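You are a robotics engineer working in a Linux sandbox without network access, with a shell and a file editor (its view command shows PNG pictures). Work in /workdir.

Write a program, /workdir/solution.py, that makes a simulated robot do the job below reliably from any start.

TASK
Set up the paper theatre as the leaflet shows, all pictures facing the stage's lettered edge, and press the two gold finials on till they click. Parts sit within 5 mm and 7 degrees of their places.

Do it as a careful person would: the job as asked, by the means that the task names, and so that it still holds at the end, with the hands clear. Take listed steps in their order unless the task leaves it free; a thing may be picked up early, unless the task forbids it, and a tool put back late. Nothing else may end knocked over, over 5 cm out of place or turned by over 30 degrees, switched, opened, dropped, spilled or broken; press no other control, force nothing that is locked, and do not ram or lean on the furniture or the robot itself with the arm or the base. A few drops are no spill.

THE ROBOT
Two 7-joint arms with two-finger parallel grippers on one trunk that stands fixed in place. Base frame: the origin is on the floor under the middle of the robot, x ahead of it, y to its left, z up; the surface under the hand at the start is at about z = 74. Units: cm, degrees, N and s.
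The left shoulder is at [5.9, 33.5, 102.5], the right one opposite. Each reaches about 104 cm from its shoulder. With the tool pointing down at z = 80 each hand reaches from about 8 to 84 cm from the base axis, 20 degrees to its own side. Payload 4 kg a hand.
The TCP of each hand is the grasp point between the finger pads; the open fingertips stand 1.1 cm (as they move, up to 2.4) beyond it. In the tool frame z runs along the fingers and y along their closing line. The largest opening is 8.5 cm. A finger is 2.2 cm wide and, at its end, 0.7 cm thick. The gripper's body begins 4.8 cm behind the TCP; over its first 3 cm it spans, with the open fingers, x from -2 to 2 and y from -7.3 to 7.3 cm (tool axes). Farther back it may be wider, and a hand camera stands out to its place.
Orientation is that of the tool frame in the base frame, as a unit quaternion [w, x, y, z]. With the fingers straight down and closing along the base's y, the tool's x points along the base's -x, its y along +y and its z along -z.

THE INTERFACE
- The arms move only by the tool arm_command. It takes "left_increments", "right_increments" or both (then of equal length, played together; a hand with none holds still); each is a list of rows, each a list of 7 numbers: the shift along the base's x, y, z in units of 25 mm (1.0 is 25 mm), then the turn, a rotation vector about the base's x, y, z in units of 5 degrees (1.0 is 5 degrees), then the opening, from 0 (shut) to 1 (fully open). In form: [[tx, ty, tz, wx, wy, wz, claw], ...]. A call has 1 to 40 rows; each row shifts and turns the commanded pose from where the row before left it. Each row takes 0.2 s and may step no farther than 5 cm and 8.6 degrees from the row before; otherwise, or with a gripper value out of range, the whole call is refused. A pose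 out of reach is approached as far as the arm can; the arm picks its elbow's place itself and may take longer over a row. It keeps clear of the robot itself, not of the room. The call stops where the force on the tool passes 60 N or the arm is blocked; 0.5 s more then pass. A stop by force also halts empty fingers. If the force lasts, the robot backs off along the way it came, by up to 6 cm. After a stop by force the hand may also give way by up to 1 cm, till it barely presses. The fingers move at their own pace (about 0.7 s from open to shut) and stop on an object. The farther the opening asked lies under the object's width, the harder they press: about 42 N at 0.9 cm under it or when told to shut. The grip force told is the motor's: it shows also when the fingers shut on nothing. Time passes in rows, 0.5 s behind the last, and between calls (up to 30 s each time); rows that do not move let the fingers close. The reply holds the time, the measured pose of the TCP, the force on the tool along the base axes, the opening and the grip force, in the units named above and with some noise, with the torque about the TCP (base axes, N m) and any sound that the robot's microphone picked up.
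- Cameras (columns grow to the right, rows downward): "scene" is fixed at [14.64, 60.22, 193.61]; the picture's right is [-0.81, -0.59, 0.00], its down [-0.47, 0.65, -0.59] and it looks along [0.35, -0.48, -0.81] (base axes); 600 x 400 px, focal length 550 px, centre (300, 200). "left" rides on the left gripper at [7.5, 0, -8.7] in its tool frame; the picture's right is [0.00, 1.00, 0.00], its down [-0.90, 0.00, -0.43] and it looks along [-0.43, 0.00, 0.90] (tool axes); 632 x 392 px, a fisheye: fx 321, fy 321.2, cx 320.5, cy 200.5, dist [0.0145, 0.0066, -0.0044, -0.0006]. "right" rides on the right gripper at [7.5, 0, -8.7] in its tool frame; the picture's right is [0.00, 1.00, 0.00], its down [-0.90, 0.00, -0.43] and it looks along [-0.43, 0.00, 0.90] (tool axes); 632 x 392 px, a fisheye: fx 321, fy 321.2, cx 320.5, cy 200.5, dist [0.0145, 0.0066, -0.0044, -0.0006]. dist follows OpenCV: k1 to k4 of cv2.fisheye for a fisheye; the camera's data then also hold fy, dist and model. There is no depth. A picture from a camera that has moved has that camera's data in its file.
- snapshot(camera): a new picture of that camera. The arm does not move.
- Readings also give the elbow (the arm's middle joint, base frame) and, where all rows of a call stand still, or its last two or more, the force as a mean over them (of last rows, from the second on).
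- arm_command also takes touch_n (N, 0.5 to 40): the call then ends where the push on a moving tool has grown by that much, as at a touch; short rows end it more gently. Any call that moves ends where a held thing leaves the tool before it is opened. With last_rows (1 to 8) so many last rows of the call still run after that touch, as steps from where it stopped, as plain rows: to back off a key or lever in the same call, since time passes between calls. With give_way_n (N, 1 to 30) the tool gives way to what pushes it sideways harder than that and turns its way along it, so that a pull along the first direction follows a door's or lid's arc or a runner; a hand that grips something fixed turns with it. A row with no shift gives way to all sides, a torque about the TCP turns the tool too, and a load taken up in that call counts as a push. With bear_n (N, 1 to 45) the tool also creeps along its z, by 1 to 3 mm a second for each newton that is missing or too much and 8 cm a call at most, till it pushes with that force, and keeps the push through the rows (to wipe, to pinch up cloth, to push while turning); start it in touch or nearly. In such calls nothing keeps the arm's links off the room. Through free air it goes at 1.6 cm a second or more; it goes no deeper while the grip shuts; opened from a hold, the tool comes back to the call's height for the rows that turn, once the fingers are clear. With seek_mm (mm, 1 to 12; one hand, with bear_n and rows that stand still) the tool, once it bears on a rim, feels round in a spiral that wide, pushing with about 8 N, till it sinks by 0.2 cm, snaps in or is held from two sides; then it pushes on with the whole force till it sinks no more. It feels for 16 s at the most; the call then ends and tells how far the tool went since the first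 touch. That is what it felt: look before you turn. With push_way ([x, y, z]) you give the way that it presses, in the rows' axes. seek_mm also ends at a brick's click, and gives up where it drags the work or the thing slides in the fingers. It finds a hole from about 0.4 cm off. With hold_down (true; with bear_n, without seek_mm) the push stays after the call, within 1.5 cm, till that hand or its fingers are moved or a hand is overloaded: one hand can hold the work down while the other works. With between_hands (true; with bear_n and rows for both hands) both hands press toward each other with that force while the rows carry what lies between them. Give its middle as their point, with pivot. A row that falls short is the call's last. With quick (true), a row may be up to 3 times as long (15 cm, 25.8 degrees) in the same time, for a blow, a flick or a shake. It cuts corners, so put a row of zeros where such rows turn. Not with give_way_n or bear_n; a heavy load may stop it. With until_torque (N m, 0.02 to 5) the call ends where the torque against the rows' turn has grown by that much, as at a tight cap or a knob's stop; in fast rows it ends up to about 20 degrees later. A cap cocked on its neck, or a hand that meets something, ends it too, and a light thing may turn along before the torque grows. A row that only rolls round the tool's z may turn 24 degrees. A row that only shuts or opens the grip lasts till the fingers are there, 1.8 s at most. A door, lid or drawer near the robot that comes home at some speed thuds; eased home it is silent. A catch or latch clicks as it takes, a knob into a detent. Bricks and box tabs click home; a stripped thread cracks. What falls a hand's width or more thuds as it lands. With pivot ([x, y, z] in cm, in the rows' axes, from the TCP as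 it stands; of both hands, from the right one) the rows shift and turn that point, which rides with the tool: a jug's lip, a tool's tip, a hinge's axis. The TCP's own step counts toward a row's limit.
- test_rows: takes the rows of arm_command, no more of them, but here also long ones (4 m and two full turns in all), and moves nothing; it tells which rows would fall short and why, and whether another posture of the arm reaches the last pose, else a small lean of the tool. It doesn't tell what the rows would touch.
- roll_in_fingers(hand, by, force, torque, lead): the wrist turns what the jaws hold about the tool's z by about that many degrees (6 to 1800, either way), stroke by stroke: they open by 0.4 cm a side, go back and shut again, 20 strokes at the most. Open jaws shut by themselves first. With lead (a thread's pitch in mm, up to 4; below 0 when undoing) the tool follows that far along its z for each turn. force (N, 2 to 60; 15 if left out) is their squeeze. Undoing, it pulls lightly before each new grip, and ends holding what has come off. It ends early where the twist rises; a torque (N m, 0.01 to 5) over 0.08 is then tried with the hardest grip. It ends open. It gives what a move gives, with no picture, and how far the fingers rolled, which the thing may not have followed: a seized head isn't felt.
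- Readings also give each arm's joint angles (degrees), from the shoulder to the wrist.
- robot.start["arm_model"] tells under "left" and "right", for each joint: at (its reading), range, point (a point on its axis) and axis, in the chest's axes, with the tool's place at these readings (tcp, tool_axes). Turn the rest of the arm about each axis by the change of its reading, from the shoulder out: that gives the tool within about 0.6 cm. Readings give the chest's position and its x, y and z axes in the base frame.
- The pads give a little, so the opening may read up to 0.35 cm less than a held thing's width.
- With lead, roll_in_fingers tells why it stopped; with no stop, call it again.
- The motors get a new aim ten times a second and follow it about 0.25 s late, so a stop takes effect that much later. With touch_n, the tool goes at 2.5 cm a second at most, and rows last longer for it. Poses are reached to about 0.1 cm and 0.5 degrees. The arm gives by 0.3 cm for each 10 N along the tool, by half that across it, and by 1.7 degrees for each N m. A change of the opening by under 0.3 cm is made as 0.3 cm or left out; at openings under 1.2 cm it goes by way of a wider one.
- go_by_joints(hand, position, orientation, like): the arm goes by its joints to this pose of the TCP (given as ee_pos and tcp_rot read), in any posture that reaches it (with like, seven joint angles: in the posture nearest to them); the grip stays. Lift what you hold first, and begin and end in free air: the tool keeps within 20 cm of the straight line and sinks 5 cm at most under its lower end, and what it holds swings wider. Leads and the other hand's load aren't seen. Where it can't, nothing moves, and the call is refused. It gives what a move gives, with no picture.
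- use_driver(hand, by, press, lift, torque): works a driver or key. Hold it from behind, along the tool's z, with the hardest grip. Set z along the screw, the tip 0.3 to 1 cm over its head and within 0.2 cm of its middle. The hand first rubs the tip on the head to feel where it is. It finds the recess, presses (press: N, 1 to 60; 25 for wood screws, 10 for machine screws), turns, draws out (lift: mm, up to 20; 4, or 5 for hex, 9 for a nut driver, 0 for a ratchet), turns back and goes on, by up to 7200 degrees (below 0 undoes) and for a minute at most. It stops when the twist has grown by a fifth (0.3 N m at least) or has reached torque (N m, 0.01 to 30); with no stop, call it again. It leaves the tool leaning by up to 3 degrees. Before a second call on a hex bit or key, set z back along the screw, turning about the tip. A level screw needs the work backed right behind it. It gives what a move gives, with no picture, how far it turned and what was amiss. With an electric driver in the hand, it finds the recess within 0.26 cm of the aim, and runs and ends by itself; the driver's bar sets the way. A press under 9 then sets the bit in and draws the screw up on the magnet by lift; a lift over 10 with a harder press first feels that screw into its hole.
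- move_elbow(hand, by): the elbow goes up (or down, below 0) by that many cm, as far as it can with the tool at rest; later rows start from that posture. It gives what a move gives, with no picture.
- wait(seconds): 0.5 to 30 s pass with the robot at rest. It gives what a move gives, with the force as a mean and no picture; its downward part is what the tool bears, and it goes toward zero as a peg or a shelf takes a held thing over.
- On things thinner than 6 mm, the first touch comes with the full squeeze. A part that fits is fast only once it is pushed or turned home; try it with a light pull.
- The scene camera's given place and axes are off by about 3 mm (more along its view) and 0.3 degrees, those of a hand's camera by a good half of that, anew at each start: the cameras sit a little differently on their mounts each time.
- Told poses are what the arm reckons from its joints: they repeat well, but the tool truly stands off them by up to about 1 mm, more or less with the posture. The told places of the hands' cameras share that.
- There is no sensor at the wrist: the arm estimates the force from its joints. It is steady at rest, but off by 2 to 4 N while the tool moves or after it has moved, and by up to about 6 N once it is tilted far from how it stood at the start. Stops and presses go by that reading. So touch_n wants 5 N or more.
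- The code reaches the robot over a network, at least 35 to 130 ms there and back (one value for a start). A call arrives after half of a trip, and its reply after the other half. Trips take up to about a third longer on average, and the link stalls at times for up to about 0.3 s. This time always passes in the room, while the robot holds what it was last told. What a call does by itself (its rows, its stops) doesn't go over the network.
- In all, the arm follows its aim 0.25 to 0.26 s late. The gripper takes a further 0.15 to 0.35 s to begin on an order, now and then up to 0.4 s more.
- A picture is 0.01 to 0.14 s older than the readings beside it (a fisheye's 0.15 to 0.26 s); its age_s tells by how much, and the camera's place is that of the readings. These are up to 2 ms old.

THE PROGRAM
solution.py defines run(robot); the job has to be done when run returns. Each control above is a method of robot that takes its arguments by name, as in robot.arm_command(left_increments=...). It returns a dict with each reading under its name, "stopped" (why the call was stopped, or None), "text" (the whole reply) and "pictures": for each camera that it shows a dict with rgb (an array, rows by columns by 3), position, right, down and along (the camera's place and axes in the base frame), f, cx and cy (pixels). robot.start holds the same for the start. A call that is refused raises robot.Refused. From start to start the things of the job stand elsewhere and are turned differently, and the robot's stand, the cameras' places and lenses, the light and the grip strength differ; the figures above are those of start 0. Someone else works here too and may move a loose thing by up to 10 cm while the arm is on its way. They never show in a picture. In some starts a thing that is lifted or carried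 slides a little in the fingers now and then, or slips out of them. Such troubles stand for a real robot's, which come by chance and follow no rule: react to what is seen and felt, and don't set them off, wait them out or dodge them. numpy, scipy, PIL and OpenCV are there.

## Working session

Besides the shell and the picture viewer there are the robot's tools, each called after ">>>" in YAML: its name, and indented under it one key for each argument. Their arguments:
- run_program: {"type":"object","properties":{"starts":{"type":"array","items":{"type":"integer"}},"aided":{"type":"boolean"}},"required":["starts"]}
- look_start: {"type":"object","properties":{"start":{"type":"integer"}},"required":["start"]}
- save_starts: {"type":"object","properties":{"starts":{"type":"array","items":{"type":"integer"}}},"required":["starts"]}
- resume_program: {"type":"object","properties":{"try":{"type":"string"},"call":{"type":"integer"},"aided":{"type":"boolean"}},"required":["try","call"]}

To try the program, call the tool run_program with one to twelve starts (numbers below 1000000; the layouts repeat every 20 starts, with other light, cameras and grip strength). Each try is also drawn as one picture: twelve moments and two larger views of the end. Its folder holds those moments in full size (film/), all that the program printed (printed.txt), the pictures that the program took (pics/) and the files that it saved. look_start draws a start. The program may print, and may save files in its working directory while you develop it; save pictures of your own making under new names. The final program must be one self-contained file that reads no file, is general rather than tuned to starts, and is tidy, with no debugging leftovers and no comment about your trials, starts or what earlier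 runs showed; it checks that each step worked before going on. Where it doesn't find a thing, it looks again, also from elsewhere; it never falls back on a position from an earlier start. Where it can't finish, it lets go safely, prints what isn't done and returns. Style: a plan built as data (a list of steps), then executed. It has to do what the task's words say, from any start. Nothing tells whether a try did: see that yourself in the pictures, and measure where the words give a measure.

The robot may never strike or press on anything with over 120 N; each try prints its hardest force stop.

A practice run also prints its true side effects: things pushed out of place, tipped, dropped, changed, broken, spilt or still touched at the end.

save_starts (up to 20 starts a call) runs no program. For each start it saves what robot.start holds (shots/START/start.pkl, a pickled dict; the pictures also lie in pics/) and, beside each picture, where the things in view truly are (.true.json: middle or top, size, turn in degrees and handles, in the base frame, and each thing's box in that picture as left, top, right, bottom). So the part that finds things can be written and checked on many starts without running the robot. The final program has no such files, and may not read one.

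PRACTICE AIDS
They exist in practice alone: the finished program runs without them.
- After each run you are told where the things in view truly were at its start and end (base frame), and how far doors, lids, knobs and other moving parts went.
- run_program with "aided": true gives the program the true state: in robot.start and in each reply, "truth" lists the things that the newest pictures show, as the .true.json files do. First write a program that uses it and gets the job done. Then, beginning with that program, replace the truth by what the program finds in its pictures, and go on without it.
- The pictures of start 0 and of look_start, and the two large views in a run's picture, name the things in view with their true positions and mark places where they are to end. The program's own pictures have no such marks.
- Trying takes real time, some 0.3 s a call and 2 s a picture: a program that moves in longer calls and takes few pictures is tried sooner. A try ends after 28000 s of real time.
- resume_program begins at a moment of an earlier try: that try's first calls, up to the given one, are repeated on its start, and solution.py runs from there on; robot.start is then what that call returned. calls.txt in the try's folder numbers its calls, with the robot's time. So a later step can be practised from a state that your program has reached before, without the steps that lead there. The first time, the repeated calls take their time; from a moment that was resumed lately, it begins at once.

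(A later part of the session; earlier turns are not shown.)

View /workdir/runs/009_start6/film.png

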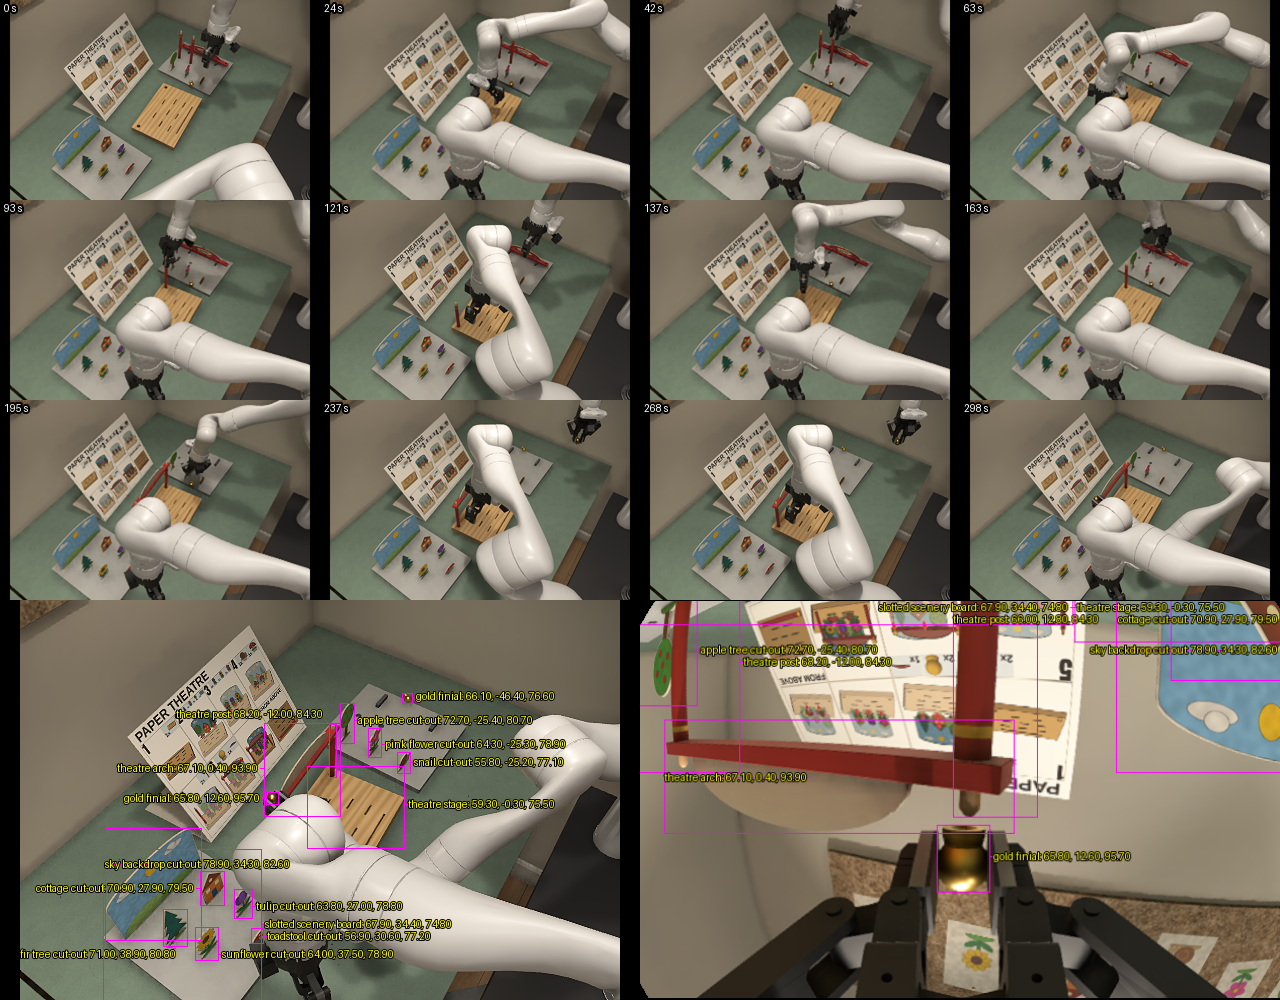

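```bash
cd /workdir && sed -n '/STEP 2/,$p' runs/009_start6/log.txt | grep -v snapshot | cut -c1-270 | head -150
```

```text
[ 15    31] STEP 2 set_part right first post cpu 5
[ 16    33] arm_ r 1  [59.23  1.28 90.05 90.16  0.08 -0.24] F [-0.4  1.  -1.9] M [-0.19 -0.19  0.07] op 2.6 0.1  
[ 17    37] arm_ r 9  [ 59.28 -27.94  92.73  59.59   0.3   -0.17] F [-1.   2.2 -2.1] M [-0.46 -0.21 -0.07] op 2.6 0.0  
[ 18    37] fit track slab share 0.88 n 561 moved [-0.19  0.07  0.  ] [ 0.    0.   -0.02] spread [0.01 0.01 0.   0.   0.   0.06] at [ 63.7  -33.78  75.6 ] -90.5 
[ 18    37] fit measure first post share 0.89 n 87 moved [ 0.05  0.04 -0.01] [ 0.14 -0.17  0.  ] spread [0.03 0.07 0.02 0.26 0.11 0.  ] at [ 67.24 -34.36  74.39] -90.5 [(18, [74.2, -34.4, 83.9], -91.0, 0), (18, [67.3, -34.3, 83.9], -91.0, 0)]
[ 19    42] arm_ r 10  [ 67.26 -34.58  94.15  69.61  15.04  -0.1 ] F [-1.4  1.3  1.1] M [-0.25 -0.29 -0.02] op 2.6 0.1  
[ 20    44] arm_ r 4 {'touch_n': 12} [ 67.19 -34.61  89.91  69.61  15.04  -0.1 ] F [-0.4  2.2  0.9] M [-0.28 -0.24  0.12] op 2.6 0.1  
[ 21    46] arm_ r 1  [ 67.19 -34.6   89.94  69.61  15.04  -0.1 ] F [-0.5  2.3  1.2] M [-0.28 -0.24  0.11] op 1.4 33.2  
[ 22    47] arm_ r 3  [ 67.17 -34.6   91.95  69.61  15.04  -0.1 ] F [-1.6  1.2 -2.1] M [-0.11 -0.21 -0.28] op 1.4 33.7  
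[ 23    56] arm_ r 40  [57.87  6.23 95.98 -7.75 15.32  0.  ] F [-0.4  0.4 -0.3] M [-0.1  -0.22 -0.02] op 1.4 34.0  
[ 24    60] arm_ r 13  [65.64 12.52 93.54 35.1  14.91 -0.13] F [-0.3  0.6  0.3] M [-0.18 -0.09 -0.04] op 1.4 33.7  
[ 25    60] fit track slab share 0.91 n 70 moved [ 0.07 -0.01  0.  ] [0.   0.   0.02] spread [0.02 0.01 0.   0.   0.   0.11] at [59.2  -0.33 77.  ] 95.1 
[ 26    61] arm_ r 2  [65.67 12.66 92.99 35.1  14.91 -0.13] F [-1.1  0.6  0.6] M [-0.15 -0.25  0.02] op 1.4 33.4  
[ 27    63] arm_ r 9 {'touch_n': 8} [65.67 12.65 90.42 35.1  14.91 -0.13] F [-0.7  1.6  0.9] M [-0.36 -0.22  0.  ] op 1.4 33.8  
[ 28    64] arm_ r 1  [65.67 12.65 90.42 35.1  14.91 -0.13] F [-0.6  1.4  1. ] M [-0.38 -0.23  0.01] op 2.64 0.1  
[ 29    67] arm_ r 8  [64.31 11.01 97.05 35.16 19.71 -0.33] F [-1.4  3.2 -0.7] M [-0.47 -0.4  -0.16] op 2.64 0.1  
[ 30    67] fit track slab share 0.95 n 165 moved [-0.04  0.03  0.  ] [0.   0.   0.01] spread [0.02 0.01 0.   0.   0.   0.08] at [59.18 -0.38 77.  ] 95.1 
[ 30    67] fit measure first post share 0.96 n 94 moved [ 0.01 -0.04 -0.39] [ 0.48  0.37 -0.  ] spread [0.05 0.07 0.17 0.52 0.36 0.  ] at [65.92 12.78 74.61] 95.1 [(30, [74.2, -34.4, 83.9], -91.0, 0), (30, [66.0, 12.8, 84.3], -125.0, 0)]
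[ 30    67] STEP 3 set_part right second post cpu 9
[ 31    80] arm_ r 40  [ 72.23 -20.72  95.1   73.58   1.19  -0.32] F [-1.8  1.1 -1.1] M [-0.28 -0.24  0.02] op 2.64 0.1  
[ 32    81] arm_ r 5  [ 72.84 -23.07  94.94  49.54  -0.26  -0.01] F [-2.2  2.  -0.8] M [-0.36 -0.32 -0.11] op 2.64 0.1  
[ 33    81] fit track slab share 0.61 n 138 moved [ 0.07 -0.14  0.  ] [0.   0.   0.92] spread [0.03 0.01 0.   0.   0.   0.1 ] at [ 63.56 -33.84  75.6 ] -89.6 
[ 33    81] fit measure second post share 0.98 n 96 moved [ 0.05  0.   -0.  ] [-0.52  0.29 -0.  ] spread [0.05 0.05 0.02 0.2  0.18 0.  ] at [ 74.07 -34.31  74.4 ] -89.6 [(33, [74.2, -34.4, 83.9], -91.0, 0), (33, [66.0, 12.8, 84.3], -125.0, 0)]
[ 34    84] arm_ r 9  [ 74.17 -34.44  94.29  50.56  14.84   0.49] F [-1.7  2.1 -1.3] M [-0.35 -0.41 -0.17] op 2.64 0.1  
[ 35    87] arm_ r 4 {'touch_n': 12} [ 74.22 -34.43  90.02  50.67  14.73   0.53] F [-0.6  1.1  0.4] M [-0.21 -0.25 -0.07] op 2.64 0.0  
[ 36    88] arm_ r 1  [ 74.23 -34.43  90.06  50.54  14.79   0.39] F [-0.5  1.   0.7] M [-0.22 -0.29 -0.06] op 1.4 34.0  
[ 37    89] arm_ r 3  [ 74.2  -34.43  92.08  50.65  14.69   0.42] F [-0.2  1.1 -2.4] M [-0.06 -0.22 -0.25] op 1.4 33.4  
[ 38    93] arm_ r 16  [ 68.24 -12.06  93.82  54.98  14.59  -0.08] F [-0.6  1.4 -1. ] M [-0.2  -0.21 -0.1 ] op 1.4 34.4  
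[ 39    93] fit track slab share 1.00 n 353 moved [-0.   -0.05  0.  ] [ 0.    0.   -0.01] spread [0.02 0.01 0.   0.   0.   0.06] at [59.22 -0.38 77.  ] 95.1 
[ 40    94] arm_ r 2  [ 68.28 -12.01  93.26  54.98  14.59  -0.08] F [-1.7  1.7  1. ] M [-0.37 -0.48 -0.14] op 1.4 33.9  
[ 41    96] arm_ r 9 {'touch_n': 8} [ 68.24 -11.98  90.65  54.98  14.59  -0.08] F [-0.3  1.   1.9] M [-0.25 -0.23  0.07] op 1.4 34.1  
[ 42    98] arm_ r 1  [ 68.24 -11.98  90.64  55.49  14.59  -0.15] F [-0.1  1.   1.2] M [-0.3  -0.24 -0.02] op 2.64 0.2  
[ 43   101] arm_ r 13  [62.35 -7.56 97.3  55.49 19.67 -0.2 ] F [-0.3  2.   1.3] M [-0.29 -0.09 -0.03] op 2.64 0.0  
[ 44   101] fit track slab share 0.90 n 377 moved [-0.07  0.01  0.  ] [ 0.    0.   -0.04] spread [0.01 0.01 0.   0.   0.   0.08] at [59.21 -0.45 77.  ] 95.1 
[ 44   101] fit measure second post share 0.82 n 80 moved [ 0.07 -0.03 -0.4 ] [0.64 0.28 0.  ] spread [0.04 0.07 0.17 0.59 0.22 0.  ] at [ 68.16 -12.14  74.6 ] 95.1 [(44, [68.2, -12.1, 84.3], -88.0, 0), (44, [66.0, 12.8, 84.3], -125.0, 0)]
[ 45   103] arm_ r 5  [ 66.81 -13.56  97.34  55.49  19.67  -0.2 ] F [-2.1  2.  -0.6] M [-0.33 -0.42 -0.22] op 2.64 0.1  
[ 46   103] fit track slab share 0.95 n 441 moved [0.09 0.01 0.  ] [0.   0.   0.06] spread [0.01 0.01 0.   0.   0.   0.06] at [59.2  -0.36 77.  ] 95.1 
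[ 46   103] fit measure second post share 0.94 n 92 moved [ 0.01 -0.04 -0.41] [0.35 0.57 0.  ] spread [0.08 0.06 0.17 0.43 0.52 0.  ] at [ 68.17 -12.09  74.59] 95.1 [(46, [68.2, -12.1, 84.3], -88.0, 0), (46, [66.0, 12.8, 84.3], -125.0, 0)]
[ 47   105] arm_ r 9  [60.71 -2.19 94.17 55.54 -0.21 -0.15] F [-0.6  0.9 -0.1] M [-0.17 -0.12  0.02] op 2.64 0.0  
[ 48   105] fit track slab share 0.80 n 321 moved [-0.11  0.02  0.  ] [ 0.    0.   -0.14] spread [0.02 0.01 0.   0.   0.   0.07] at [59.18 -0.47 77.  ] 95.0 
[ 48   105] fit measure second post share 0.83 n 81 moved [ 0.1  -0.04 -0.41] [ 0.65 -0.09 -0.  ] spread [0.05 0.07 0.18 0.58 0.3  0.  ] at [ 68.12 -12.14  74.59] 95.0 [(48, [68.2, -12.1, 84.3], -88.0, 0), (48, [66.0, 12.8, 84.3], -125.0, 0)]
[ 48   105] TROUBLE the second post doesn't stand in its place
[ 49   114] arm_ r 40  [ 52.1  -19.11 104.16  -0.23   5.04   0.01] F [-1.9  1.8 -0.5] M [-0.29 -0.28 -0.12] op 2.64 0.1  
[ 50   116] arm_ r 1  [ 52.11 -19.11 104.16  -0.23   5.04   0.01] F [-1.9  1.8 -0.5] M [-0.28 -0.28 -0.11] op 8.53 0.0  
[ 51   118] arm_ l 10  [ 52.01  17.04 104.04   0.1    5.04  -0.35] F [-0.9  1.5  0.9] M [-0.22  0.12 -0.16] op 8.53 0.1  
[ 54   118] fit gold_balls slab share 0.86 n 24 moved [-0.18  0.17 -0.12] [0. 0. 0.] spread [0.09 0.19 0.18 0.   0.   0.  ] at [ 59.22 -21.43  76.57] 0.0 
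[ 54   118] fit gold_balls slab share 0.75 n 21 moved [ 0.05  0.17 -0.09] [0. 0. 0.] spread [0.1  0.05 0.2  0.   0.   0.  ] at [ 59.05 -21.03  76.6 ] 0.0 
[ 54   118] fit gold_balls slab share 0.82 n 14 moved [ 0.08  0.14 -0.02] [0. 0. 0.] spread [0.14 0.17 0.18 0.   0.   0.  ] at [ 67.48 -47.86  75.07] 0.0 
[ 54   118] STEP 3 set_part right second post cpu 18
[ 55   124] arm_ l 10  [ 39.95  40.08 105.09  60.1   -0.1    0.06] F [-0.7  1.2 -0.4] M [-0.12  0.06 -0.02] op 8.53 0.0  
[ 56   126] arm_ r 6  [ 64.21 -16.05  94.11  -0.23  -0.23  -0.23] F [-1.7  0.1 -0.9] M [-0.2  -0.41  0.1 ] op 8.53 0.1  
[ 57   126] fit track slab share 0.78 n 321 moved [-0.04 -0.08  0.  ] [0.   0.   0.08] spread [0.02 0.01 0.   0.   0.   0.09] at [59.25 -0.45 77.  ] 95.1 
[ 57   126] fit measure second post share 0.83 n 81 moved [ 0.08 -0.03 -0.41] [0.68 0.21 0.  ] spread [0.04 0.07 0.17 0.59 0.23 0.  ] at [ 68.2  -12.12  74.59] 95.1 [(57, [68.2, -12.1, 84.3], -88.0, 0), (57, [66.0, 12.8, 84.3], -125.0, 0)]
[ 58   128] arm_ r 8  [ 68.72 -22.03  94.2   -0.23  -0.11  -0.23] F [-1.5  0.8  0.9] M [-0.14 -0.27  0.09] op 8.53 0.2  
[ 59   128] fit track slab share 0.94 n 289 moved [0.1  0.04 0.  ] [0.   0.   0.05] spread [0.01 0.01 0.   0.   0.   0.08] at [59.2  -0.35 77.  ] 95.1 
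[ 59   128] fit measure second post share 0.94 n 92 moved [ 0.06 -0.04 -0.28] [0.07 0.06 0.  ] spread [0.08 0.06 0.17 0.41 0.52 0.  ] at [ 68.17 -12.03  74.72] 95.1 [(59, [68.2, -12.1, 84.3], -88.0, 0), (59, [66.0, 12.8, 84.3], -125.0, 0)]
[ 59   128] STEP 4 sight_posts right cpu 18
[ 60   132] arm_ r 15  [63.02 14.56 95.94 -0.02 19.81 -0.11] F [0.  0.9 0. ] M [-0.32 -0.12  0.04] op 8.53 0.1  
[ 62   135] arm_ r 10  [73.18  4.65 95.95 29.91 19.83  0.19] F [-0.5  0.4 -0.1] M [-0.08 -0.33 -0.14] op 8.53 0.0  
[ 63   135] fit track slab share 0.93 n 119 moved [ 0.03 -0.01  0.  ] [0.   0.   0.51] spread [0.04 0.04 0.   0.   0.   0.18] at [59.21 -0.31 77.  ] 95.6 
[ 63   135] fit measure first post share 0.73 n 143 moved [-0.06 -0.07 -0.01] [ 0.06 -0.34  0.  ] spread [0.04 0.03 0.02 0.12 0.18 0.  ] at [65.86 12.85 74.99] 95.6 [(63, [68.2, -12.1, 84.3], -88.0, 0), (63, [66.0, 12.8, 84.3], -125.0, 0)]
[ 64   137] arm_ r 5  [62.93 -2.28 92.95 29.91 -0.11  0.03] F [-1.1  0.5  0. ] M [-0.03 -0.17 -0.03] op 8.53 0.1  
[ 66   140] arm_ r 11  [ 71.3  -18.87  96.07  29.85  19.74  -0.14] F [ 0.4  0.4 -0.2] M [-0.08 -0.03 -0.06] op 8.53 0.0  
[ 67   140] fit track slab share 0.97 n 401 moved [-0.04  0.03  0.  ] [ 0.    0.   -0.45] spread [0.02 0.01 0.   0.   0.   0.05] at [59.18 -0.36 77.  ] 95.2 
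[ 67   140] fit measure second post share 0.67 n 132 moved [ 0.   -0.02 -0.  ] [-0.03  0.11  0.  ] spread [0.03 0.03 0.02 0.12 0.15 0.  ] at [ 68.15 -12.09  75.  ] 95.2 [(67, [68.2, -12.1, 84.3], -88.0, 0), (67, [66.0, 12.8, 84.3], -125.0, 0)]
[ 67   140] STEP 5 set_part right arch cpu 18
[ 68   142] arm_ r 1  [ 71.3  -18.86  96.09  29.85  19.74  -0.14] F [ 0.4  0.3 -0.2] M [-0.08 -0.03 -0.07] op 1.52 0.1  
[ 69   146] arm_ r 16  [ 39.19 -36.07 105.21 -59.9   -0.21   0.14] F [ 0.4  1.5 -0.8] M [-0.24 -0.07 -0.08] op 1.49 0.0  
[ 70   147] move r 0 {'hand': 'right', 'by': 5.920350152661629} [ 39.14 -36.08 105.21 -59.9   -0.16   0.04] F [-1.2  0.9 -0.3] M [-0.31 -0.29 -0.09] op 1.52 0.2  
[ 71   155] arm_ r 10  [  58.78  -39.24   87.31 -120.47   19.76   -0.02] F [-3.1 -1.4 -1.4] M [ 0.09 -0.45  0.15] op 1.49 0.0  
[ 72   155] fit track slab share 0.94 n 253 moved [0.02 0.04 0.  ] [0.   0.   0.06] spread [0.01 0.02 0.   0.   0.   0.07] at [ 63.73 -33.86  75.6 ] -90.5 
[ 72   155] fit measure arch share 0.97 n 226 moved [-0.03  0.01  0.  ] [ 0.22 -0.   -0.07] spread [0.02 0.02 0.02 0.27 0.07 0.09] at [ 63.68 -42.17  76.8 ] 179.4 [(72, [63.7, -42.1, 79.1], 179.0, 0)]
[ 73   160] arm_ r 14  [ 64.24 -42.3   84.9  179.46  20.03   0.21] F [-1.5 -0.1 -1.2] M [-0.04 -0.24  0.  ] op 1.49 0.0  
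[ 74   162] arm_ r 4 {'touch_n': 12} [ 64.29 -42.29  80.9  179.46  19.92   0.21] F [-2.4  0.   1.7] M [-0.1  -0.55  0.14] op 1.49 0.1  
[ 75   163] arm_ r 1  [ 64.29 -42.29  80.91 179.46  19.92   0.21] F [-2.5  0.4  1.8] M [-0.1  -0.57  0.13] op 0.28 28.8  
[ 76   164] arm_ r 3  [ 64.22 -42.29  82.98 179.46  19.92   0.21] F [-1.9 -0.7 -2.3] M [ 0.08 -0.26 -0.21] op 0.28 28.8  
[ 77   170] arm_ r 22  [67.25 -0.49 99.3  95.32 19.97 -0.2 ] F [-1.9  2.7 -1.7] M [-0.38 -0.42 -0.12] op 0.28 28.6  
[ 78   170] fit track slab share 0.99 n 211 moved [0.04 0.01 0.  ] [ 0.    0.   -0.16] spread [0.02 0.01 0.   0.   0.   0.12] at [59.16 -0.31 77.  ] 95.0 
[ 79   171] arm_ r 2  [67.23 -0.48 98.72 95.32 19.97 -0.2 ] F [-0.1  2.6  0. ] M [-0.32 -0.11 -0.08] op 0.28 28.8  
[ 80   173] arm_ r 9 {'touch_n': 8} [67.28 -0.49 95.94 95.33 19.89 -0.11] F [-0.7  2.   1.2] M [-0.44 -0.21  0.02] op 0.28 29.0  
[ 81   174] arm_ r 1  [67.28 -0.49 95.98 95.32 19.97 -0.2 ] F [-0.6  2.   1.7] M [-0.43 -0.21  0.02] op 1.49 0.1  
[ 82   179] arm_ r 18  [ 68.42   2.03 101.64 155.25 -20.17   0.05] F [-1.2  0.3  0.5] M [-0.23 -0.36  0.09] op 1.49 0.0  
[ 83   179] fit track slab share 0.56 n 160 moved [-0.06  0.09  0.  ] [ 0.    0.   -0.18] spread [0.03 0.01 0.   0.   0.   0.1 ] at [59.08 -0.38 77.  ] 94.9 
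[ 83   179] fit measure arch share 0.92 n 90 moved [ 0.06 -0.09 -0.14] [ 0.3  -0.37  0.25] spread [0.09 0.04 0.19 0.42 0.76 0.2 ] at [67.05  0.29 91.66] 94.9 [(83, [67.1, 0.3, 93.9], 95.0, 0)]
[ 83   179] STEP 6 press_finial right first finial cpu 25
[ 84   181] arm_ r 1  [ 68.42   2.02 101.63 155.25 -20.17   0.05] F [-1.1  0.3  0.5] M [-0.24 -0.36  0.09] op 8.53 0.0  
[ 85   185] arm_ r 17  [ 54.55 -19.14  84.93 155.23 -20.19   0.16] F [-0.9 -0.2  0.3] M [-0.09 -0.18  0.06] op 8.53 0.1  
[ 86   185] fit gold_balls slab share 0.79 n 22 moved [ 0.05  0.2  -0.26] [0. 0. 0.] spread [0.02 0.02 0.17 0.   0.   0.  ] at [ 59.05 -21.    76.43] 0.0 
[ 87   187] arm_ r 4  [ 53.6  -21.95  81.6  155.25 -20.17   0.05] F [-1.   2.4  0.3] M [-0.32 -0.22  0.02] op 8.53 0.0  
[ 88   187] fit measure_finial slab share 0.75 n 42 moved [-0.01  0.01  0.07] [0. 0. 0.] spread [0.01 0.02 0.09 0.   0.   0.  ] at [ 59.04 -20.99  76.5 ] 0.0 
[ 88   187] fit measure_finial first finial share 0.67 n 54 moved [0. 0. 0.] [-6.1  -5.56  0.  ] spread [0.08 0.02 0.03 1.33 3.98 0.  ] at [ 59.04 -20.99  76.49] 133.1 [(88, [59.2, -21.1, 76.6], -159.0, 95), (88, [66.1, -46.4, 76.6], -143.0, 95)]
[ 88   187] fit measure_finial first finial share 0.96 n 85 moved [-0.02  0.01  0.01] [5.44 5.56 0.  ] spread [0.07 0.02 0.01 0.79 1.31 0.  ] at [ 59.03 -20.99  76.52] -46.8 [(88, [59.2, -21.1, 76.6], -159.0, 95), (88, [66.1, -46.4, 76.6], -143.0, 95)]
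[ 88   187] fit measure_finial first finial share 0.72 n 56 moved [-0.    0.    0.01] [-0.23 -1.73  0.  ] spread [0.07 0.02 0.05 1.46 2.99 0.  ] at [ 59.03 -20.99  76.5 ] 145.0 [(88, [59.2, -21.1, 76.6], -159.0, 95), (88, [66.1, -46.4, 76.6], -143.0, 95)]
[ 88   187] fit measure_finial first finial share 0.87 n 78 moved [ 0.08 -0.01  0.07] [  2.2  -15.24   0.  ] spread [0.07 0.02 0.04 0.94 3.1  0.  ] at [ 59.03 -20.97  76.39] -43.9 [(88, [59.2, -21.1, 76.6], -159.0, 95), (88, [66.1, -46.4, 76.6], -143.0, 95)]
[ 89   193] arm_ r 1  [ 53.61 -21.94  81.56 155.25 -20.17   0.05] F [-0.7  1.1 -0.2] M [-0.27 -0.2   0.04] op 3.35 0.0  
[ 90   195] arm_ r 6  [ 58.84 -20.77  85.53 134.77 -15.24   0.13] F [-2.7  0.8 -1.1] M [-0.33 -0.52  0.04] op 3.35 0.0  
[ 91   199] arm_ r 4 {'touch_n': 12} [ 58.88 -20.78  78.55 134.86 -15.19   0.29] F [-1.1  0.4  1.8] M [-0.14 -0.14  0.14] op 3.35 0.1  
[ 92   200] arm_ r 1  [ 58.88 -20.78  78.56 134.87 -15.25   0.14] F [-1.1  0.3  1.8] M [-0.14 -0.15  0.14] op 2.11 33.8  
[ 93   201] arm_ r 3  [ 58.83 -20.81  80.58 134.87 -15.25   0.14] F [-1.   0.  -2.1] M [-0.14 -0.3  -0.14] op 2.11 34.2  
[ 94   201] fit measure_finial slab share 0.68 n 13 moved [-0.   -0.18  0.46] [0. 0. 0.] spread [0.04 0.04 0.12 0.   0.   0.  ] at [ 59.   -21.17  79.  ] 0.0 
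[ 94   201] fit measure_finial first finial share 0.82 n 27 moved [ 0.22 -0.03  0.03] [-3.74 -3.81 -0.  ] spread [0.09 0.03 0.02 1.44 3.2  0.  ] at [ 58.94 -21.07  78.82] 132.8 [(94, [59.1, -21.1, 78.7], -177.0, 95), (94, [66.1, -46.4, 76.6], -143.0, 95)]
[ 94   201] fit measure_finial first finial share 0.93 n 28 moved [ 0.22 -0.03  0.12] [4.86 6.78 0.  ] spread [0.09 0.03 0.03 1.33 3.62 0.  ] at [ 58.92 -21.07  78.79] -44.8 [(94, [59.1, -21.1, 78.7], -177.0, 95), (94, [66.1, -46.4, 76.6], -143.0, 95)]
[ 94   201] fit measure_finial first finial share 0.79 n 19 moved [ 0.14  0.01 -0.03] [-1.58 -4.98  0.  ] spread [0.11 0.03 0.06 2.21 4.04 0.  ] at [ 58.94 -21.11  78.89] 125.1 [(94, [59.1, -21.1, 78.7], -177.0, 95), (94, [66.1, -46.4, 76.6], -143.0, 95)]
[ 94   201] fit measure_finial first finial share 0.56 n 9 moved [-0.06  0.02  0.01] [ 3.35 -1.75  0.  ] spread [0.11 0.05 0.06 6.38 6.98 0.  ] at [ 59.02 -21.17  79.06] -122.7 [(94, [59.1, -21.1, 78.7], -177.0, 95), (94, [66.1, -46.4, 76.6], -143.0, 95)]
[ 95   212] arm_ r 40  [ 62.14  12.6  101.43 -10.16  56.42  -0.02] F [ 0.1 -0.8 -0.4] M [-0.28 -0.2   0.17] op 2.11 33.8  
[ 96   214] arm_ r 5  [ 64.33  12.61 101.35  -9.96  77.85   0.08] F [ 0.3 -1.4 -0.1] M [-0.24 -0.31  0.3 ] op 2.11 34.3  
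[ 98   215] arm_ r 4  [ 64.37  12.63  97.25 -10.04  78.02   0.01] F [-0.1 -0.9  3.8] M [-0.19  0.33  0.45] op 2.11 33.6  
[ 99   215] fit measure_finial slab share 0.28 n 5 moved [-0.19  0.02 -0.09] [0. 0. 0.] spread [0.14 0.04 0.07 0.   0.   0.  ] at [65.95 12.33 97.02] 0.0 
[ 99   215] fit measure_finial first finial share 0.69 n 24 moved [-0.07 -0.    0.13] [  0.82 -11.62  -0.  ] spread [0.09 0.04 0.05 1.56 2.95 0.  ] at [65.9  12.33 97.16] -0.1 [(99, [66.2, 12.3, 96.9], 164.0, 3)]
[ 99   215] fit measure_finial first finial share 0.65 n 22 moved [ 0.03 -0.01  0.17] [  1.75 -15.93   0.  ] spread [0.1  0.03 0.05 1.52 3.2  0.  ] at [65.81 12.35 97.11] 177.2 [(99, [66.2, 12.3, 96.9], 164.0, 3)]
[ 99   215] fit measure_finial first finial share 0.39 n 13 moved [0.01 0.1  0.15] [ -9.88 -14.12  -0.  ] spread [0.1  0.03 0.08 1.55 4.06 0.  ] at [65.8  12.27 97.08] 166.8 [(99, [66.2, 12.3, 96.9], 164.0, 3)]
[ 99   215] fit measure_finial first finial share 0.57 n 20 moved [0.01 0.   0.12] [4.97 2.02 0.  ] spread [0.1  0.04 0.02 1.65 2.51 0.  ] at [65.9  12.32 97.12] -169.9 [(99, [66.2, 12.3, 96.9], 164.0, 3)]
[ 99   215] fit measure first post share 0.71 n 34 moved [ 0.08  0.05 -0.14] [-1.46  0.95  0.  ] spread [0.09 0.2  0.04 0.84 0.42 0.  ] at [65.86 12.76 74.85] 94.8 [(99, [68.2, -12.1, 84.3], -88.0, 0), (99, [66.0, 12.8, 84.3], -125.0, 0)]
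[100   217] arm_ r 2  [64.04 12.99 97.15 -9.78 73.64 -1.57] F [ 0.8 -1.3  1.5] M [-0.15  0.05  0.34] op 2.11 33.7  
[101   217] fit measure_finial slab share 0.59 n 10 moved [ 0.04 -0.07 -0.11] [0. 0. 0.] spread [0.13 0.03 0.05 0.   0.   0.  ] at [65.61 12.65 96.83] 0.0 
[101   217] fit measure_finial first finial share 0.82 n 27 moved [ 0.16 -0.02  0.12] [1.13 2.82 0.  ] spread [0.07 0.03 0.04 1.33 3.27 0.  ] at [65.79 12.63 96.93] 0.0 [(101, [65.8, 12.6, 96.7], 163.0, 7)]
[101   217] fit measure_finial first finial share 0.64 n 21 moved [-0.06  0.01 -0.  ] [ 2.21 -2.65 -0.  ] spread [0.11 0.03 0.05 1.5  4.11 0.  ] at [65.65 12.64 96.87] 177.4 [(101, [65.8, 12.6, 96.7], 163.0, 7)]
[101   217] fit measure_finial first finial share 0.71 n 24 moved [-0.09 -0.06  0.05] [-3.87 -7.95 -0.  ] spread [0.09 0.06 0.03 1.96 2.49 0.  ] at [65.71 12.64 96.89] 137.8 [(101, [65.8, 12.6, 96.7], 163.0, 7)]
[101   217] fit measure_finial first finial share 0.70 n 23 moved [-0.18 -0.04 -0.  ] [-8.25 -4.71  0.  ] spread [0.09 0.03 0.03 1.71 4.3  0.  ] at [65.76 12.63 96.92] 157.9 [(101, [65.8, 12.6, 96.7], 163.0, 7)]
[102   218] arm_ r 1  [64.04 12.99 96.32 -9.85 73.65 -1.66] F [ 0.2 -0.4  2.2] M [-0.22  0.15  0.41] op 2.11 34.0  
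[102   218] put z 94.5028583224945
[103   220] arm_ r 9 {'touch_n': 6} [64.04 12.99 94.65 -9.85 73.81 -1.65] F [ 0.8 -0.7  3.3] M [-0.12  0.12  0.33] op 2.11 33.6  
[105   222] arm_ r 8 {'bear_n': 10, 'push_way': [0, 0, -1]} [64.15 12.96 94.49 -9.88 74.37 -1.44] F [ 1.5 -0.4  9.5] M [-0.2  -0.09  0.26] op 2.11 34.1  
[106   222] fit measure_finial slab share 0.70 n 7 moved [ 0.03 -0.05  0.03] [0. 0. 0.] spread [0.19 0.05 0.09 0.   0.   0.  ] at [65.94 12.6  94.31] 0.0 
[106   222] fit measure_finial first finial share 0.42 n 5 moved [-0.01  0.02 -0.04] [-0.79  0.75  0.  ] spread [0.05 0.07 0.13 6.98 6.96 0.  ] at [65.95 12.57 94.35] -25.0 [(106, [66.0, 12.6, 94.1], 163.0, 6)]
[106   222] fit measure_finial first finial share 0.82 n 9 moved [-0.01  0.01  0.  ] [ 9.51 -3.67  0.  ] spread [0.13 0.05 0.03 3.2  6.64 0.  ] at [65.95 12.59 94.32] -170.3 [(106, [66.0, 12.6, 94.1], 163.0, 6)]
[106   222] fit measure_finial first finial share 0.64 n 7 moved [-0.03  0.01 -0.01] [-0.  0.  0.] spread [0.12 0.03 0.05 7.07 7.07 0.  ] at [65.97 12.59 94.33] 177.5 [(106, [66.0, 12.6, 94.1], 163.0, 6)]
[106   222] fit measure_finial first finial share 0.82 n 9 moved [ 0.01 -0.01  0.  ] [ 0.72 -0.22  0.  ] spread [0.12 0.04 0.08 2.79 6.77 0.  ] at [65.95 12.59 94.32] -0.0 [(106, [66.0, 12.6, 94.1], 163.0, 6)]
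[106   222] TROUBLE the first finial isn't to be seen in the fingers
[107   228] arm_ r 8 {'touch_n': 20} [ 64.04  12.9  105.79  -9.83  74.08  -1.79] F [ 2.1 -2.2 -1.5] M [-0.16 -0.38  0.17] op 2.11 33.8  
[108   232] arm_ r 15  [ 38.9  -35.96 104.4  -59.9   -0.5   -0.29] F [-0.9  1.3  0.3] M [-0.23 -0.13  0.06] op 2.11 33.4  
[109   235] arm_ l 10  [ 51.93  16.95 104.11   0.34   5.04  -0.02] F [-0.3  1.6  0.2] M [-0.33  0.06 -0.04] op 8.53 0.0  
[111   235] STEP 6 press_finial right first finial cpu 36
[112   240] arm_ l 10  [ 39.85  40.04 105.17  59.75   0.14  -0.21] F [-0.5  1.9  1.1] M [-0.38  0.02 -0.06] op 8.53 0.0  
[113   243] arm_ r 15  [ 63.57  13.63 100.34 -20.    83.7   -1.11] F [-0.7 -2.8  1.2] M [-0.26 -0.1   0.6 ] op 2.11 33.6  
[115   245] arm_ r 4  [ 63.58  13.56  96.28 -20.07  83.71  -1.2 ] F [ 0.7 -2.8  2.4] M [-0.14 -0.01  0.67] op 2.11 33.8  
[116   245] fit measure_finial slab share 0.37 n 7 moved [ 0.14 -0.08  0.02] [0. 0. 0.] spread [0.13 0.06 0.08 0.   0.   0.  ] at [65.4  12.86 96.39] 0.0 
[116   245] fit measure_finial first finial share 0.64 n 21 moved [-0.01  0.03  0.05] [-4.06 -2.39 -0.  ] spread [0.11 0.03 0.02 1.34 2.82 0.  ] at [65.37 12.85 96.45] 157.6 [(116, [65.4, 12.9, 96.2], 153.0, 4), (116, [66.1, -46.4, 76.6], -143.0, 95)]
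[116   245] fit measure_finial first finial share 0.69 n 24 moved [-0.01  0.03  0.05] [-6.87  0.24  0.  ] spread [0.1  0.04 0.04 1.81 2.77 0.  ] at [65.38 12.85 96.44] 137.5 [(116, [65.4, 12.9, 96.2], 153.0, 4), (116, [66.1, -46.4, 76.6], -143.0, 95)]
[116   245] fit measure_finial first finial share 0.48 n 16 moved [0.02 0.01 0.05] [ 1.08 -8.42  0.  ] spread [0.1  0.03 0.06 1.44 4.68 0.  ] at [65.34 12.87 96.4 ] 164.9 [(116, [65.4, 12.9, 96.2], 153.0, 4), (116, [66.1, -46.4, 76.6], -143.0, 95)]
[116   245] fit measure_finial first finial share 0.43 n 10 moved [-0.06  0.02  0.01] [-5.31 -1.53 -0.  ] spread [0.1  0.04 0.09 3.77 3.54 0.  ] at [65.4  12.85 96.45] 152.7 [(116, [65.4, 12.9, 96.2], 153.0, 4), (116, [66.1, -46.4, 76.6], -143.0, 95)]
[116   245] fit measure first post share 0.87 n 48 moved [-0.01 -0.18 -0.07] [ 1.1  -0.77 -0.  ] spread [0.09 0.17 0.01 0.62 0.35 0.  ] at [66.07 12.78 74.78] 95.2 [(116, [68.2, -12.0, 84.3], -88.0, 0), (116, [66.0, 12.8, 84.3], -125.0, 0)]
[117   246] arm_ r 3  [ 64.04  13.44  96.39 -19.61  68.48  -2.84] F [ 1.5 -2.2  0.6] M [-0.09 -0.04  0.44] op 2.11 33.7  
[118   246] fit measure_finial slab share 0.56 n 10 moved [-0.26  0.06 -0.07] [0. 0. 0.] spread [0.14 0.05 0.05 0.   0.   0.  ] at [65.57 12.84 95.97] 0.0 
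[118   246] fit measure_finial first finial share 0.94 n 32 moved [ 0.11 -0.06  0.09] [2.65 3.29 0.  ] spread [0.08 0.03 0.03 1.44 3.03 0.  ] at [65.69 12.78 96.05] 0.1 [(118, [65.7, 12.8, 95.8], 153.0, 12), (118, [66.1, -46.4, 76.6], -143.0, 95)]
[118   246] fit measure_finial first finial share 0.67 n 22 moved [-0.09 -0.01  0.03] [-5.    7.09  0.  ] spread [0.09 0.05 0.02 1.82 3.1  0.  ] at [65.64 12.79 96.02] 137.2 [(118, [65.7, 12.8, 95.8], 153.0, 12), (118, [66.1, -46.4, 76.6], -143.0, 95)]
[118   246] fit measure_finial first finial share 0.82 n 27 moved [-0.13  0.02 -0.01] [-2.5  -9.06 -0.  ] spread [0.08 0.03 0.03 1.39 3.2  0.  ] at [65.67 12.78 96.04] 157.7 [(118, [65.7, 12.8, 95.8], 153.0, 12), (118, [66.1, -46.4, 76.6], -143.0, 95)]
[118   246] fit measure_finial first finial share 0.76 n 19 moved [ 0.   -0.17  0.1 ] [7.02 2.32 0.  ] spread [0.04 0.09 0.04 4.24 2.11 0.  ] at [65.73 12.77 96.07] 52.7 [(118, [65.7, 12.8, 95.8], 153.0, 12), (118, [66.1, -46.4, 76.6], -143.0, 95)]
[119   248] arm_ r 1  [ 64.09  13.45  95.82 -19.46  68.63  -2.79] F [ 0.5 -0.9  4.9] M [-0.09  0.07  0.4 ] op 2.11 33.8  
[119   248] put z 94.63226347219447
```

```bash
cd /workdir && for s in 6 16 8; do echo == $s; sed -n '/STEP 6/,$p' runs/009_start$s/log.txt | grep -e bear_n -e "touch_n': 6" -e TEXT -e TROUBLE -e 'put z' | cut -c1-420; done; echo; sed -n '/STEP 3/,$p' runs/009_start11/log.txt | grep -v snapshot | cut -c1-250 | head -40
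```

```text
== 6
[102   218] put z 94.5028583224945
[103   220] arm_ r 9 {'touch_n': 6} [64.04 12.99 94.65 -9.85 73.81 -1.65] F [ 0.8 -0.7  3.3] M [-0.12  0.12  0.33] op 2.11 33.6  
[105   222] arm_ r 8 {'bear_n': 10, 'push_way': [0, 0, -1]} [64.15 12.96 94.49 -9.88 74.37 -1.44] F [ 1.5 -0.4  9.5] M [-0.2  -0.09  0.26] op 2.11 34.1  
[106   222] TROUBLE the first finial isn't to be seen in the fingers
[119   248] put z 94.63226347219447
[120   249] arm_ r 9 {'touch_n': 6} [ 64.13  13.44  95.81 -19.63  68.96  -2.76] F [ 0.2 -0.9  1.4] M [-0.15 -0.17  0.31] op 2.11 33.8 {'stopped in row 5 (right hand)': "the force on the tool changed by as much as was asked; the commanded pose now lies on the row's line, as far along as the tool got"} STOP stopped in row 5 (right hand): the force on the tool changed by as much as was asked; the commanded pose now lies
[120   249] TEXT 'time: 249.2\nleft_ee_pos: [39.87, 40.02, 105.17]\nleft_tcp_rot: [0.002, -0.498, 0.867, -0.001]\nleft_wrist_force: [-0.2, 1.7, 1.1]\nleft_moment: [-0.34, 0.11, 0.01]\nleft_opening: 8.53\nleft_grasp_force: 0.0\nleft_joint angles: [-66.7, 15.3, -68.4, 98.1, 14.7, 76.4, 115.8]\nleft_elbow: [9.3, 42.99, 143.2]\nright_ee_pos: [64.13, 13.44, 95.81]\nright_tcp_rot: [0.554, 0.127, 0.814, -0.116]\nright_wrist
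[122   252] arm_ r 8 {'bear_n': 10, 'push_way': [0, 0, -1]} [ 64.13  13.42  95.79 -19.75  69.17  -2.5 ] F [ 1.7 -0.7  9.8] M [-0.2  -0.16  0.23] op 2.11 34.2  
[124   254] arm_ r 8 {'bear_n': 15, 'push_way': [0, 0, -1]} [ 64.17  13.43  95.62 -19.87  69.38  -2.23] F [ 1.6 -0.7 14.2] M [-0.22 -0.07  0.24] op 2.11 33.9  
[125   254] TROUBLE the first finial isn't to be seen in the fingers
[135   276] TROUBLE the first finial isn't to be seen in the fingers
[145   297] TROUBLE the first finial isn't to be seen in the fingers
== 16
[ 77   147] TROUBLE the fingers missed the first finial
[100   220] TROUBLE the first finial isn't to be seen in the fingers
[110   239] TROUBLE the first finial isn't to be seen in the fingers
[120   257] TROUBLE the first finial isn't to be seen in the fingers
== 8
[ 86   179] TROUBLE the first post isn't where it was seen
[ 96   196] TROUBLE the first post isn't where it was seen
[109   216] put z 96.0562745520703
[110   219] arm_ r 9 {'touch_n': 6} [ 71.97 -12.63  96.96 -15.92  21.1    0.51] F [-0.5  0.9  0.7] M [-0.13 -0.09 -0.04] op 2.11 35.1 {'stopped in row 9 (right hand)': "the force on the tool changed by as much as was asked; the commanded pose now lies on the row's line, as far along as the tool got"} STOP stopped in row 9 (right hand): the force on the tool changed by as much as was asked; the commanded pose now lies
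[110   219] TEXT 'time: 218.7\nleft_ee_pos: [39.97, 39.97, 105.07]\nleft_tcp_rot: [0.0, -0.5, 0.866, 0.002]\nleft_wrist_force: [-0.2, -0.3, 1.7]\nleft_moment: [0.05, 0.06, -0.05]\nleft_opening: 8.53\nleft_grasp_force: 0.1\nleft_joint angles: [-16.2, 6.1, -5.1, 99.2, 0.8, 74.7, 130.9]\nleft_elbow: [10.1, 34.8, 144.31]\nright_ee_pos: [71.97, -12.63, 96.96]\nright_tcp_rot: [0.182, 0.137, 0.974, -0.021]\nright_wrist_forc
[112   221] arm_ r 8 {'bear_n': 10, 'push_way': [0, 0, -1]} [ 72.02 -12.58  96.91 -15.98  21.29   0.9 ] F [-0.6  1.4  9.2] M [-0.16 -0.17 -0.02] op 2.11 34.3  
[113   221] TROUBLE the first finial isn't to be seen in the fingers
[123   239] TROUBLE the first finial isn't to be seen in the fingers

[ 28    45] STEP 3 set_part right second post cpu 6
[ 29    50] arm_ r 12  [ 72.77 -19.63  92.63  20.73   0.09  -0.13] F [ 0.9 -1.6  1.7] M [0.27 0.1  0.22] op 2.64 0.1  
[ 30    50] fit track slab share 0.72 n 305 moved [ 0.08 -0.05  0.  ] [0.   0.   0.39] spread [0.02 0.01 0.   0.   0.   0.08] at [ 64.22 -29.34  75.6 ] -88.9 
[ 30    50] fit measure second post share 0.97 n 95 moved [ 0.02 -0.   -0.  ] [-0.28 -0.11 -0.  ] spread [0.05 0.05 0.02 0.21 0.18 0.  ] at [ 74.72 -29.67  74.4 ] -88.9 [(30, [74.8, -29.8, 83.9], -89.0, 0), (30, [58.6, -10.1, 84.3], -92.0, 0)]
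[ 31    55] arm_ r 10  [ 74.68 -29.69  94.18  30.99  14.55   0.02] F [ 1.6 -0.6  2.5] M [-0.04  0.42  0.19] op 2.64 0.4  
[ 32    58] arm_ r 4 {'touch_n': 12} [ 74.69 -29.67  89.91  30.88  14.55   0.03] F [ 0.3 -0.3  2.3] M [0.12 0.12 0.2 ] op 2.64 0.2  
[ 33    59] arm_ r 1  [ 74.7  -29.69  89.92  30.97  14.63  -0.12] F [ 0.5 -0.4  2.4] M [0.06 0.08 0.17] op 1.41 26.4  
[ 34    60] arm_ r 3  [ 74.64 -29.69  91.92  30.88  14.55   0.03] F [ 2.   1.  -0.4] M [-0.05  0.21 -0.1 ] op 1.41 26.7  
[ 35    70] arm_ r 40  [ 47.11   2.7   98.97 -71.03  14.92   0.06] F [ 1.2 -1.   0.1] M [0.38 0.04 0.06] op 1.41 26.6  
[ 36    75] arm_ r 23  [58.76 15.1  93.53 28.51 14.75  0.17] F [-0.2  0.7  1.3] M [-0.08 -0.01  0.13] op 1.41 27.0  
[ 37    75] fit track slab share 0.99 n 308 moved [-0.06  0.06  0.  ] [0.   0.   0.42] spread [0.02 0.01 0.   0.   0.   0.09] at [66.53  2.41 77.  ] -90.7 
[ 38    76] arm_ r 2  [58.68 15.09 92.89 28.51 14.75  0.17] F [0.3 0.5 2.2] M [0.03 0.11 0.18] op 1.41 27.5  
[ 39    78] arm_ r 9 {'touch_n': 8} [58.79 15.13 92.54 28.5  14.83  0.03] F [1.1 0.  3.1] M [0.05 0.21 0.12] op 1.41 26.4 {'stopped in row 6 (right hand)': "the force on the tool changed by as much as was asked; the commanded pose now lies on the row
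[ 39    78] TEXT 'time: 77.9\nleft_ee_pos: [40.0, 40.0, 105.0]\nleft_tcp_rot: [-0.002, -0.499, 0.866, -0.001]\nleft_wrist_force: [0.0, -1.1, 2.9]\nleft_moment: [0.06, 0.09, 0.21]\nleft_opening: 8.51\nleft_grasp_force: 0.0\nleft_joint angles: [-51.5, 
[ 40    80] arm_ r 8 {'bear_n': 14, 'push_way': [0, 0, -1]} [58.82 15.19 92.51 28.41 15.47  0.23] F [ 0.4 -1.  14.2] M [0.02 0.04 0.18] op 1.41 26.8  
[ 41    97] arm_ r 8 {'bear_n': 14, 'push_way': [0, 0, -1], 'seek_mm': 3.0} [59.07 15.24 92.38 27.5  15.16  0.55] F [-0.9  1.5  8.3] M [-0.08  0.   -0.13] op 1.36 26.6 {'the right tool went since the first touch': [0.25, 0.05, -0.1]} 
[ 41    97] TEXT 'time: 96.8\nleft_ee_pos: [39.99, 40.0, 105.01]\nleft_tcp_rot: [-0.002, -0.499, 0.866, -0.001]\nleft_wrist_force: [-0.3, 0.2, 2.0]\nleft_mean force: [-0.02, -0.91, 2.65]\nleft_moment: [-0.05, 0.07, 0.24]\nleft_opening: 8.51\nleft_gra
[ 42    98] arm_ r 3  [59.02 15.12 94.79 28.5  14.83  0.03] F [0.1 0.3 0.7] M [ 0.03  0.07 -0.22] op 1.36 26.9  
[ 43   104] arm_ r 28  [  35.86  -10.25  100.44 -178.86   14.59   -0.15] F [ 2.  -0.4 -0.5] M [0.2  0.47 0.08] op 1.36 26.5  
[ 44   107] arm_ l 10  [ 28.26   9.36  95.14  59.83 -40.16  -0.12] F [ 0.5 -0.4  0.7] M [-0.12  0.26  0.02] op 8.51 0.1  
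[ 45   107] fit measure second post share 0.82 n 47 moved [ 0.01  0.01 -0.  ] [-0.    0.39 -0.  ] spread [0.04 0.04 0.71 0.   0.27 0.  ] at [ 36.32 -10.21  83.77] -178.9 [(45, [36.0, -10.2, 94.5], 59.0, 3), (45, [58.6, -10.1, 84.3], -92.0, 0)]
[ 46   110] arm_ l 10  [ 39.96  40.01 105.    60.1   -0.26   0.02] F [-0.3 -0.5  0.9] M [-0.11 -0.22  0.03] op 8.51 0.1  
[ 47   114] arm_ r 16  [58.64 14.17 93.96 90.4  18.23 -0.56] F [-1.1  0.5  0.8] M [-0.09 -0.27 -0.07] op 1.36 26.9  
[ 48   114] fit track slab share 0.96 n 103 moved [ 0.02 -0.05  0.  ] [ 0.    0.   -0.13] spread [0.03 0.04 0.   0.   0.   0.23] at [66.48  2.39 77.  ] -90.9 
[ 49   115] arm_ r 2  [58.51 14.2  93.36 90.4  18.23 -0.56] F [-0.1  0.   1.6] M [ 0.06 -0.11  0.22] op 1.36 27.0  
[ 50   117] arm_ r 9 {'touch_n': 8} [58.45 14.22 92.43 90.4  18.23 -0.56] F [-0.9 -0.2  2.2] M [ 0.02 -0.12 -0.1 ] op 1.36 26.2 {'stopped in row 8 (right hand)': "the force on the tool changed by as much as was asked; the commanded pose now lies on t
[ 50   117] TEXT 'time: 116.9\nleft_ee_pos: [39.95, 40.01, 105.0]\nleft_tcp_rot: [-0.002, -0.501, 0.866, -0.001]\nleft_wrist_force: [-0.6, -0.9, 1.0]\nleft_moment: [0.0, -0.13, -0.02]\nleft_opening: 8.51\nleft_grasp_force: 0.0\nleft_joint angles: [-5
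[ 51   119] arm_ r 8 {'bear_n': 14, 'push_way': [0, 0, -1]} [58.51 14.25 92.39 90.54 18.39 -0.74] F [-1.9 -0.8 14.4] M [-0.09  0.25  0.1 ] op 1.36 26.9  
[ 52   136] arm_ r 8 {'bear_n': 14, 'push_way': [0, 0, -1], 'seek_mm': 3.0} [58.59 13.97 92.29 89.54 18.48 -0.83] F [0.  1.3 7.4] M [0.12 0.13 0.13] op 1.36 27.3 {'the right tool went since the first touch': [0.08, -0.27, -0.1]} 
[ 52   136] TEXT 'time: 135.8\nleft_ee_pos: [39.94, 40.0, 105.01]\nleft_tcp_rot: [-0.002, -0.501, 0.866, -0.001]\nleft_wrist_force: [-0.5, -0.9, 1.0]\nleft_mean force: [-0.69, -1.01, 1.06]\nleft_moment: [0.02, -0.1, 0.01]\nleft_opening: 8.51\nleft_gr
[ 53   137] arm_ r 3  [58.47 13.76 94.58 90.63 17.82 -0.67] F [0.5 0.2 0.1] M [0.12 0.19 0.05] op 1.36 26.6  
[ 54   141] arm_ r 16  [  35.92  -10.23  100.28 -179.04   17.61    0.2 ] F [1.3 0.5 0.3] M [0.04 0.24 0.12] op 1.36 27.1  
[ 55   144] arm_ l 10  [31.63  5.52 99.78  0.11 19.7  -0.02] F [-0.7  0.3  2. ] M [ 0.06 -0.07  0.03] op 8.51 0.2  
[ 56   144] fit measure second post share 0.71 n 56 moved [0.38 0.01 0.08] [-0.   -3.02  0.  ] spread [0.06 0.04 0.09 0.   0.34 0.  ] at [ 35.74 -10.31  81.88] -179.0 [(56, [35.8, -10.3, 94.5], 58.0, 0), (56, [58.6, -10.1, 84.3], -92.0, 0)]
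[ 57   147] arm_ l 10  [ 39.94  39.99 105.04  60.    -0.31  -0.08] F [-0.8  0.5  1.3] M [-0.18 -0.18  0.16] op 8.51 0.0  
[ 58   150] arm_ r 16  [58.78 14.44 95.78 89.97 17.74  0.33] F [-0.1  0.2  1.6] M [-0.15 -0.1   0.05] op 1.36 27.1  
[ 59   150] fit track slab share 0.98 n 100 moved [0.05 0.03 0.  ] [0.  0.  0.1] spread [0.03 0.03 0.   0.   0.   0.21] at [66.51  2.35 77.  ] -90.8 
[ 60   151] arm_ r 2  [58.87 14.49 95.08 90.07 17.73  0.48] F [-0.8  0.1  3.1] M [-0.18 -0.01  0.19] op 1.36 26.1  
[ 61   154] arm_ r 9 {'touch_n': 8} [58.82 14.49 92.62 90.07 17.73  0.48] F [ 0.1 -1.8  3.4] M [0.21 0.15 0.2 ] op 1.36 26.6  
[ 62   155] arm_ r 1  [58.83 14.49 92.61 90.07 17.73  0.48] F [ 0.1 -1.7  3.6] M [0.19 0.16 0.2 ] op 2.55 0.1  
```

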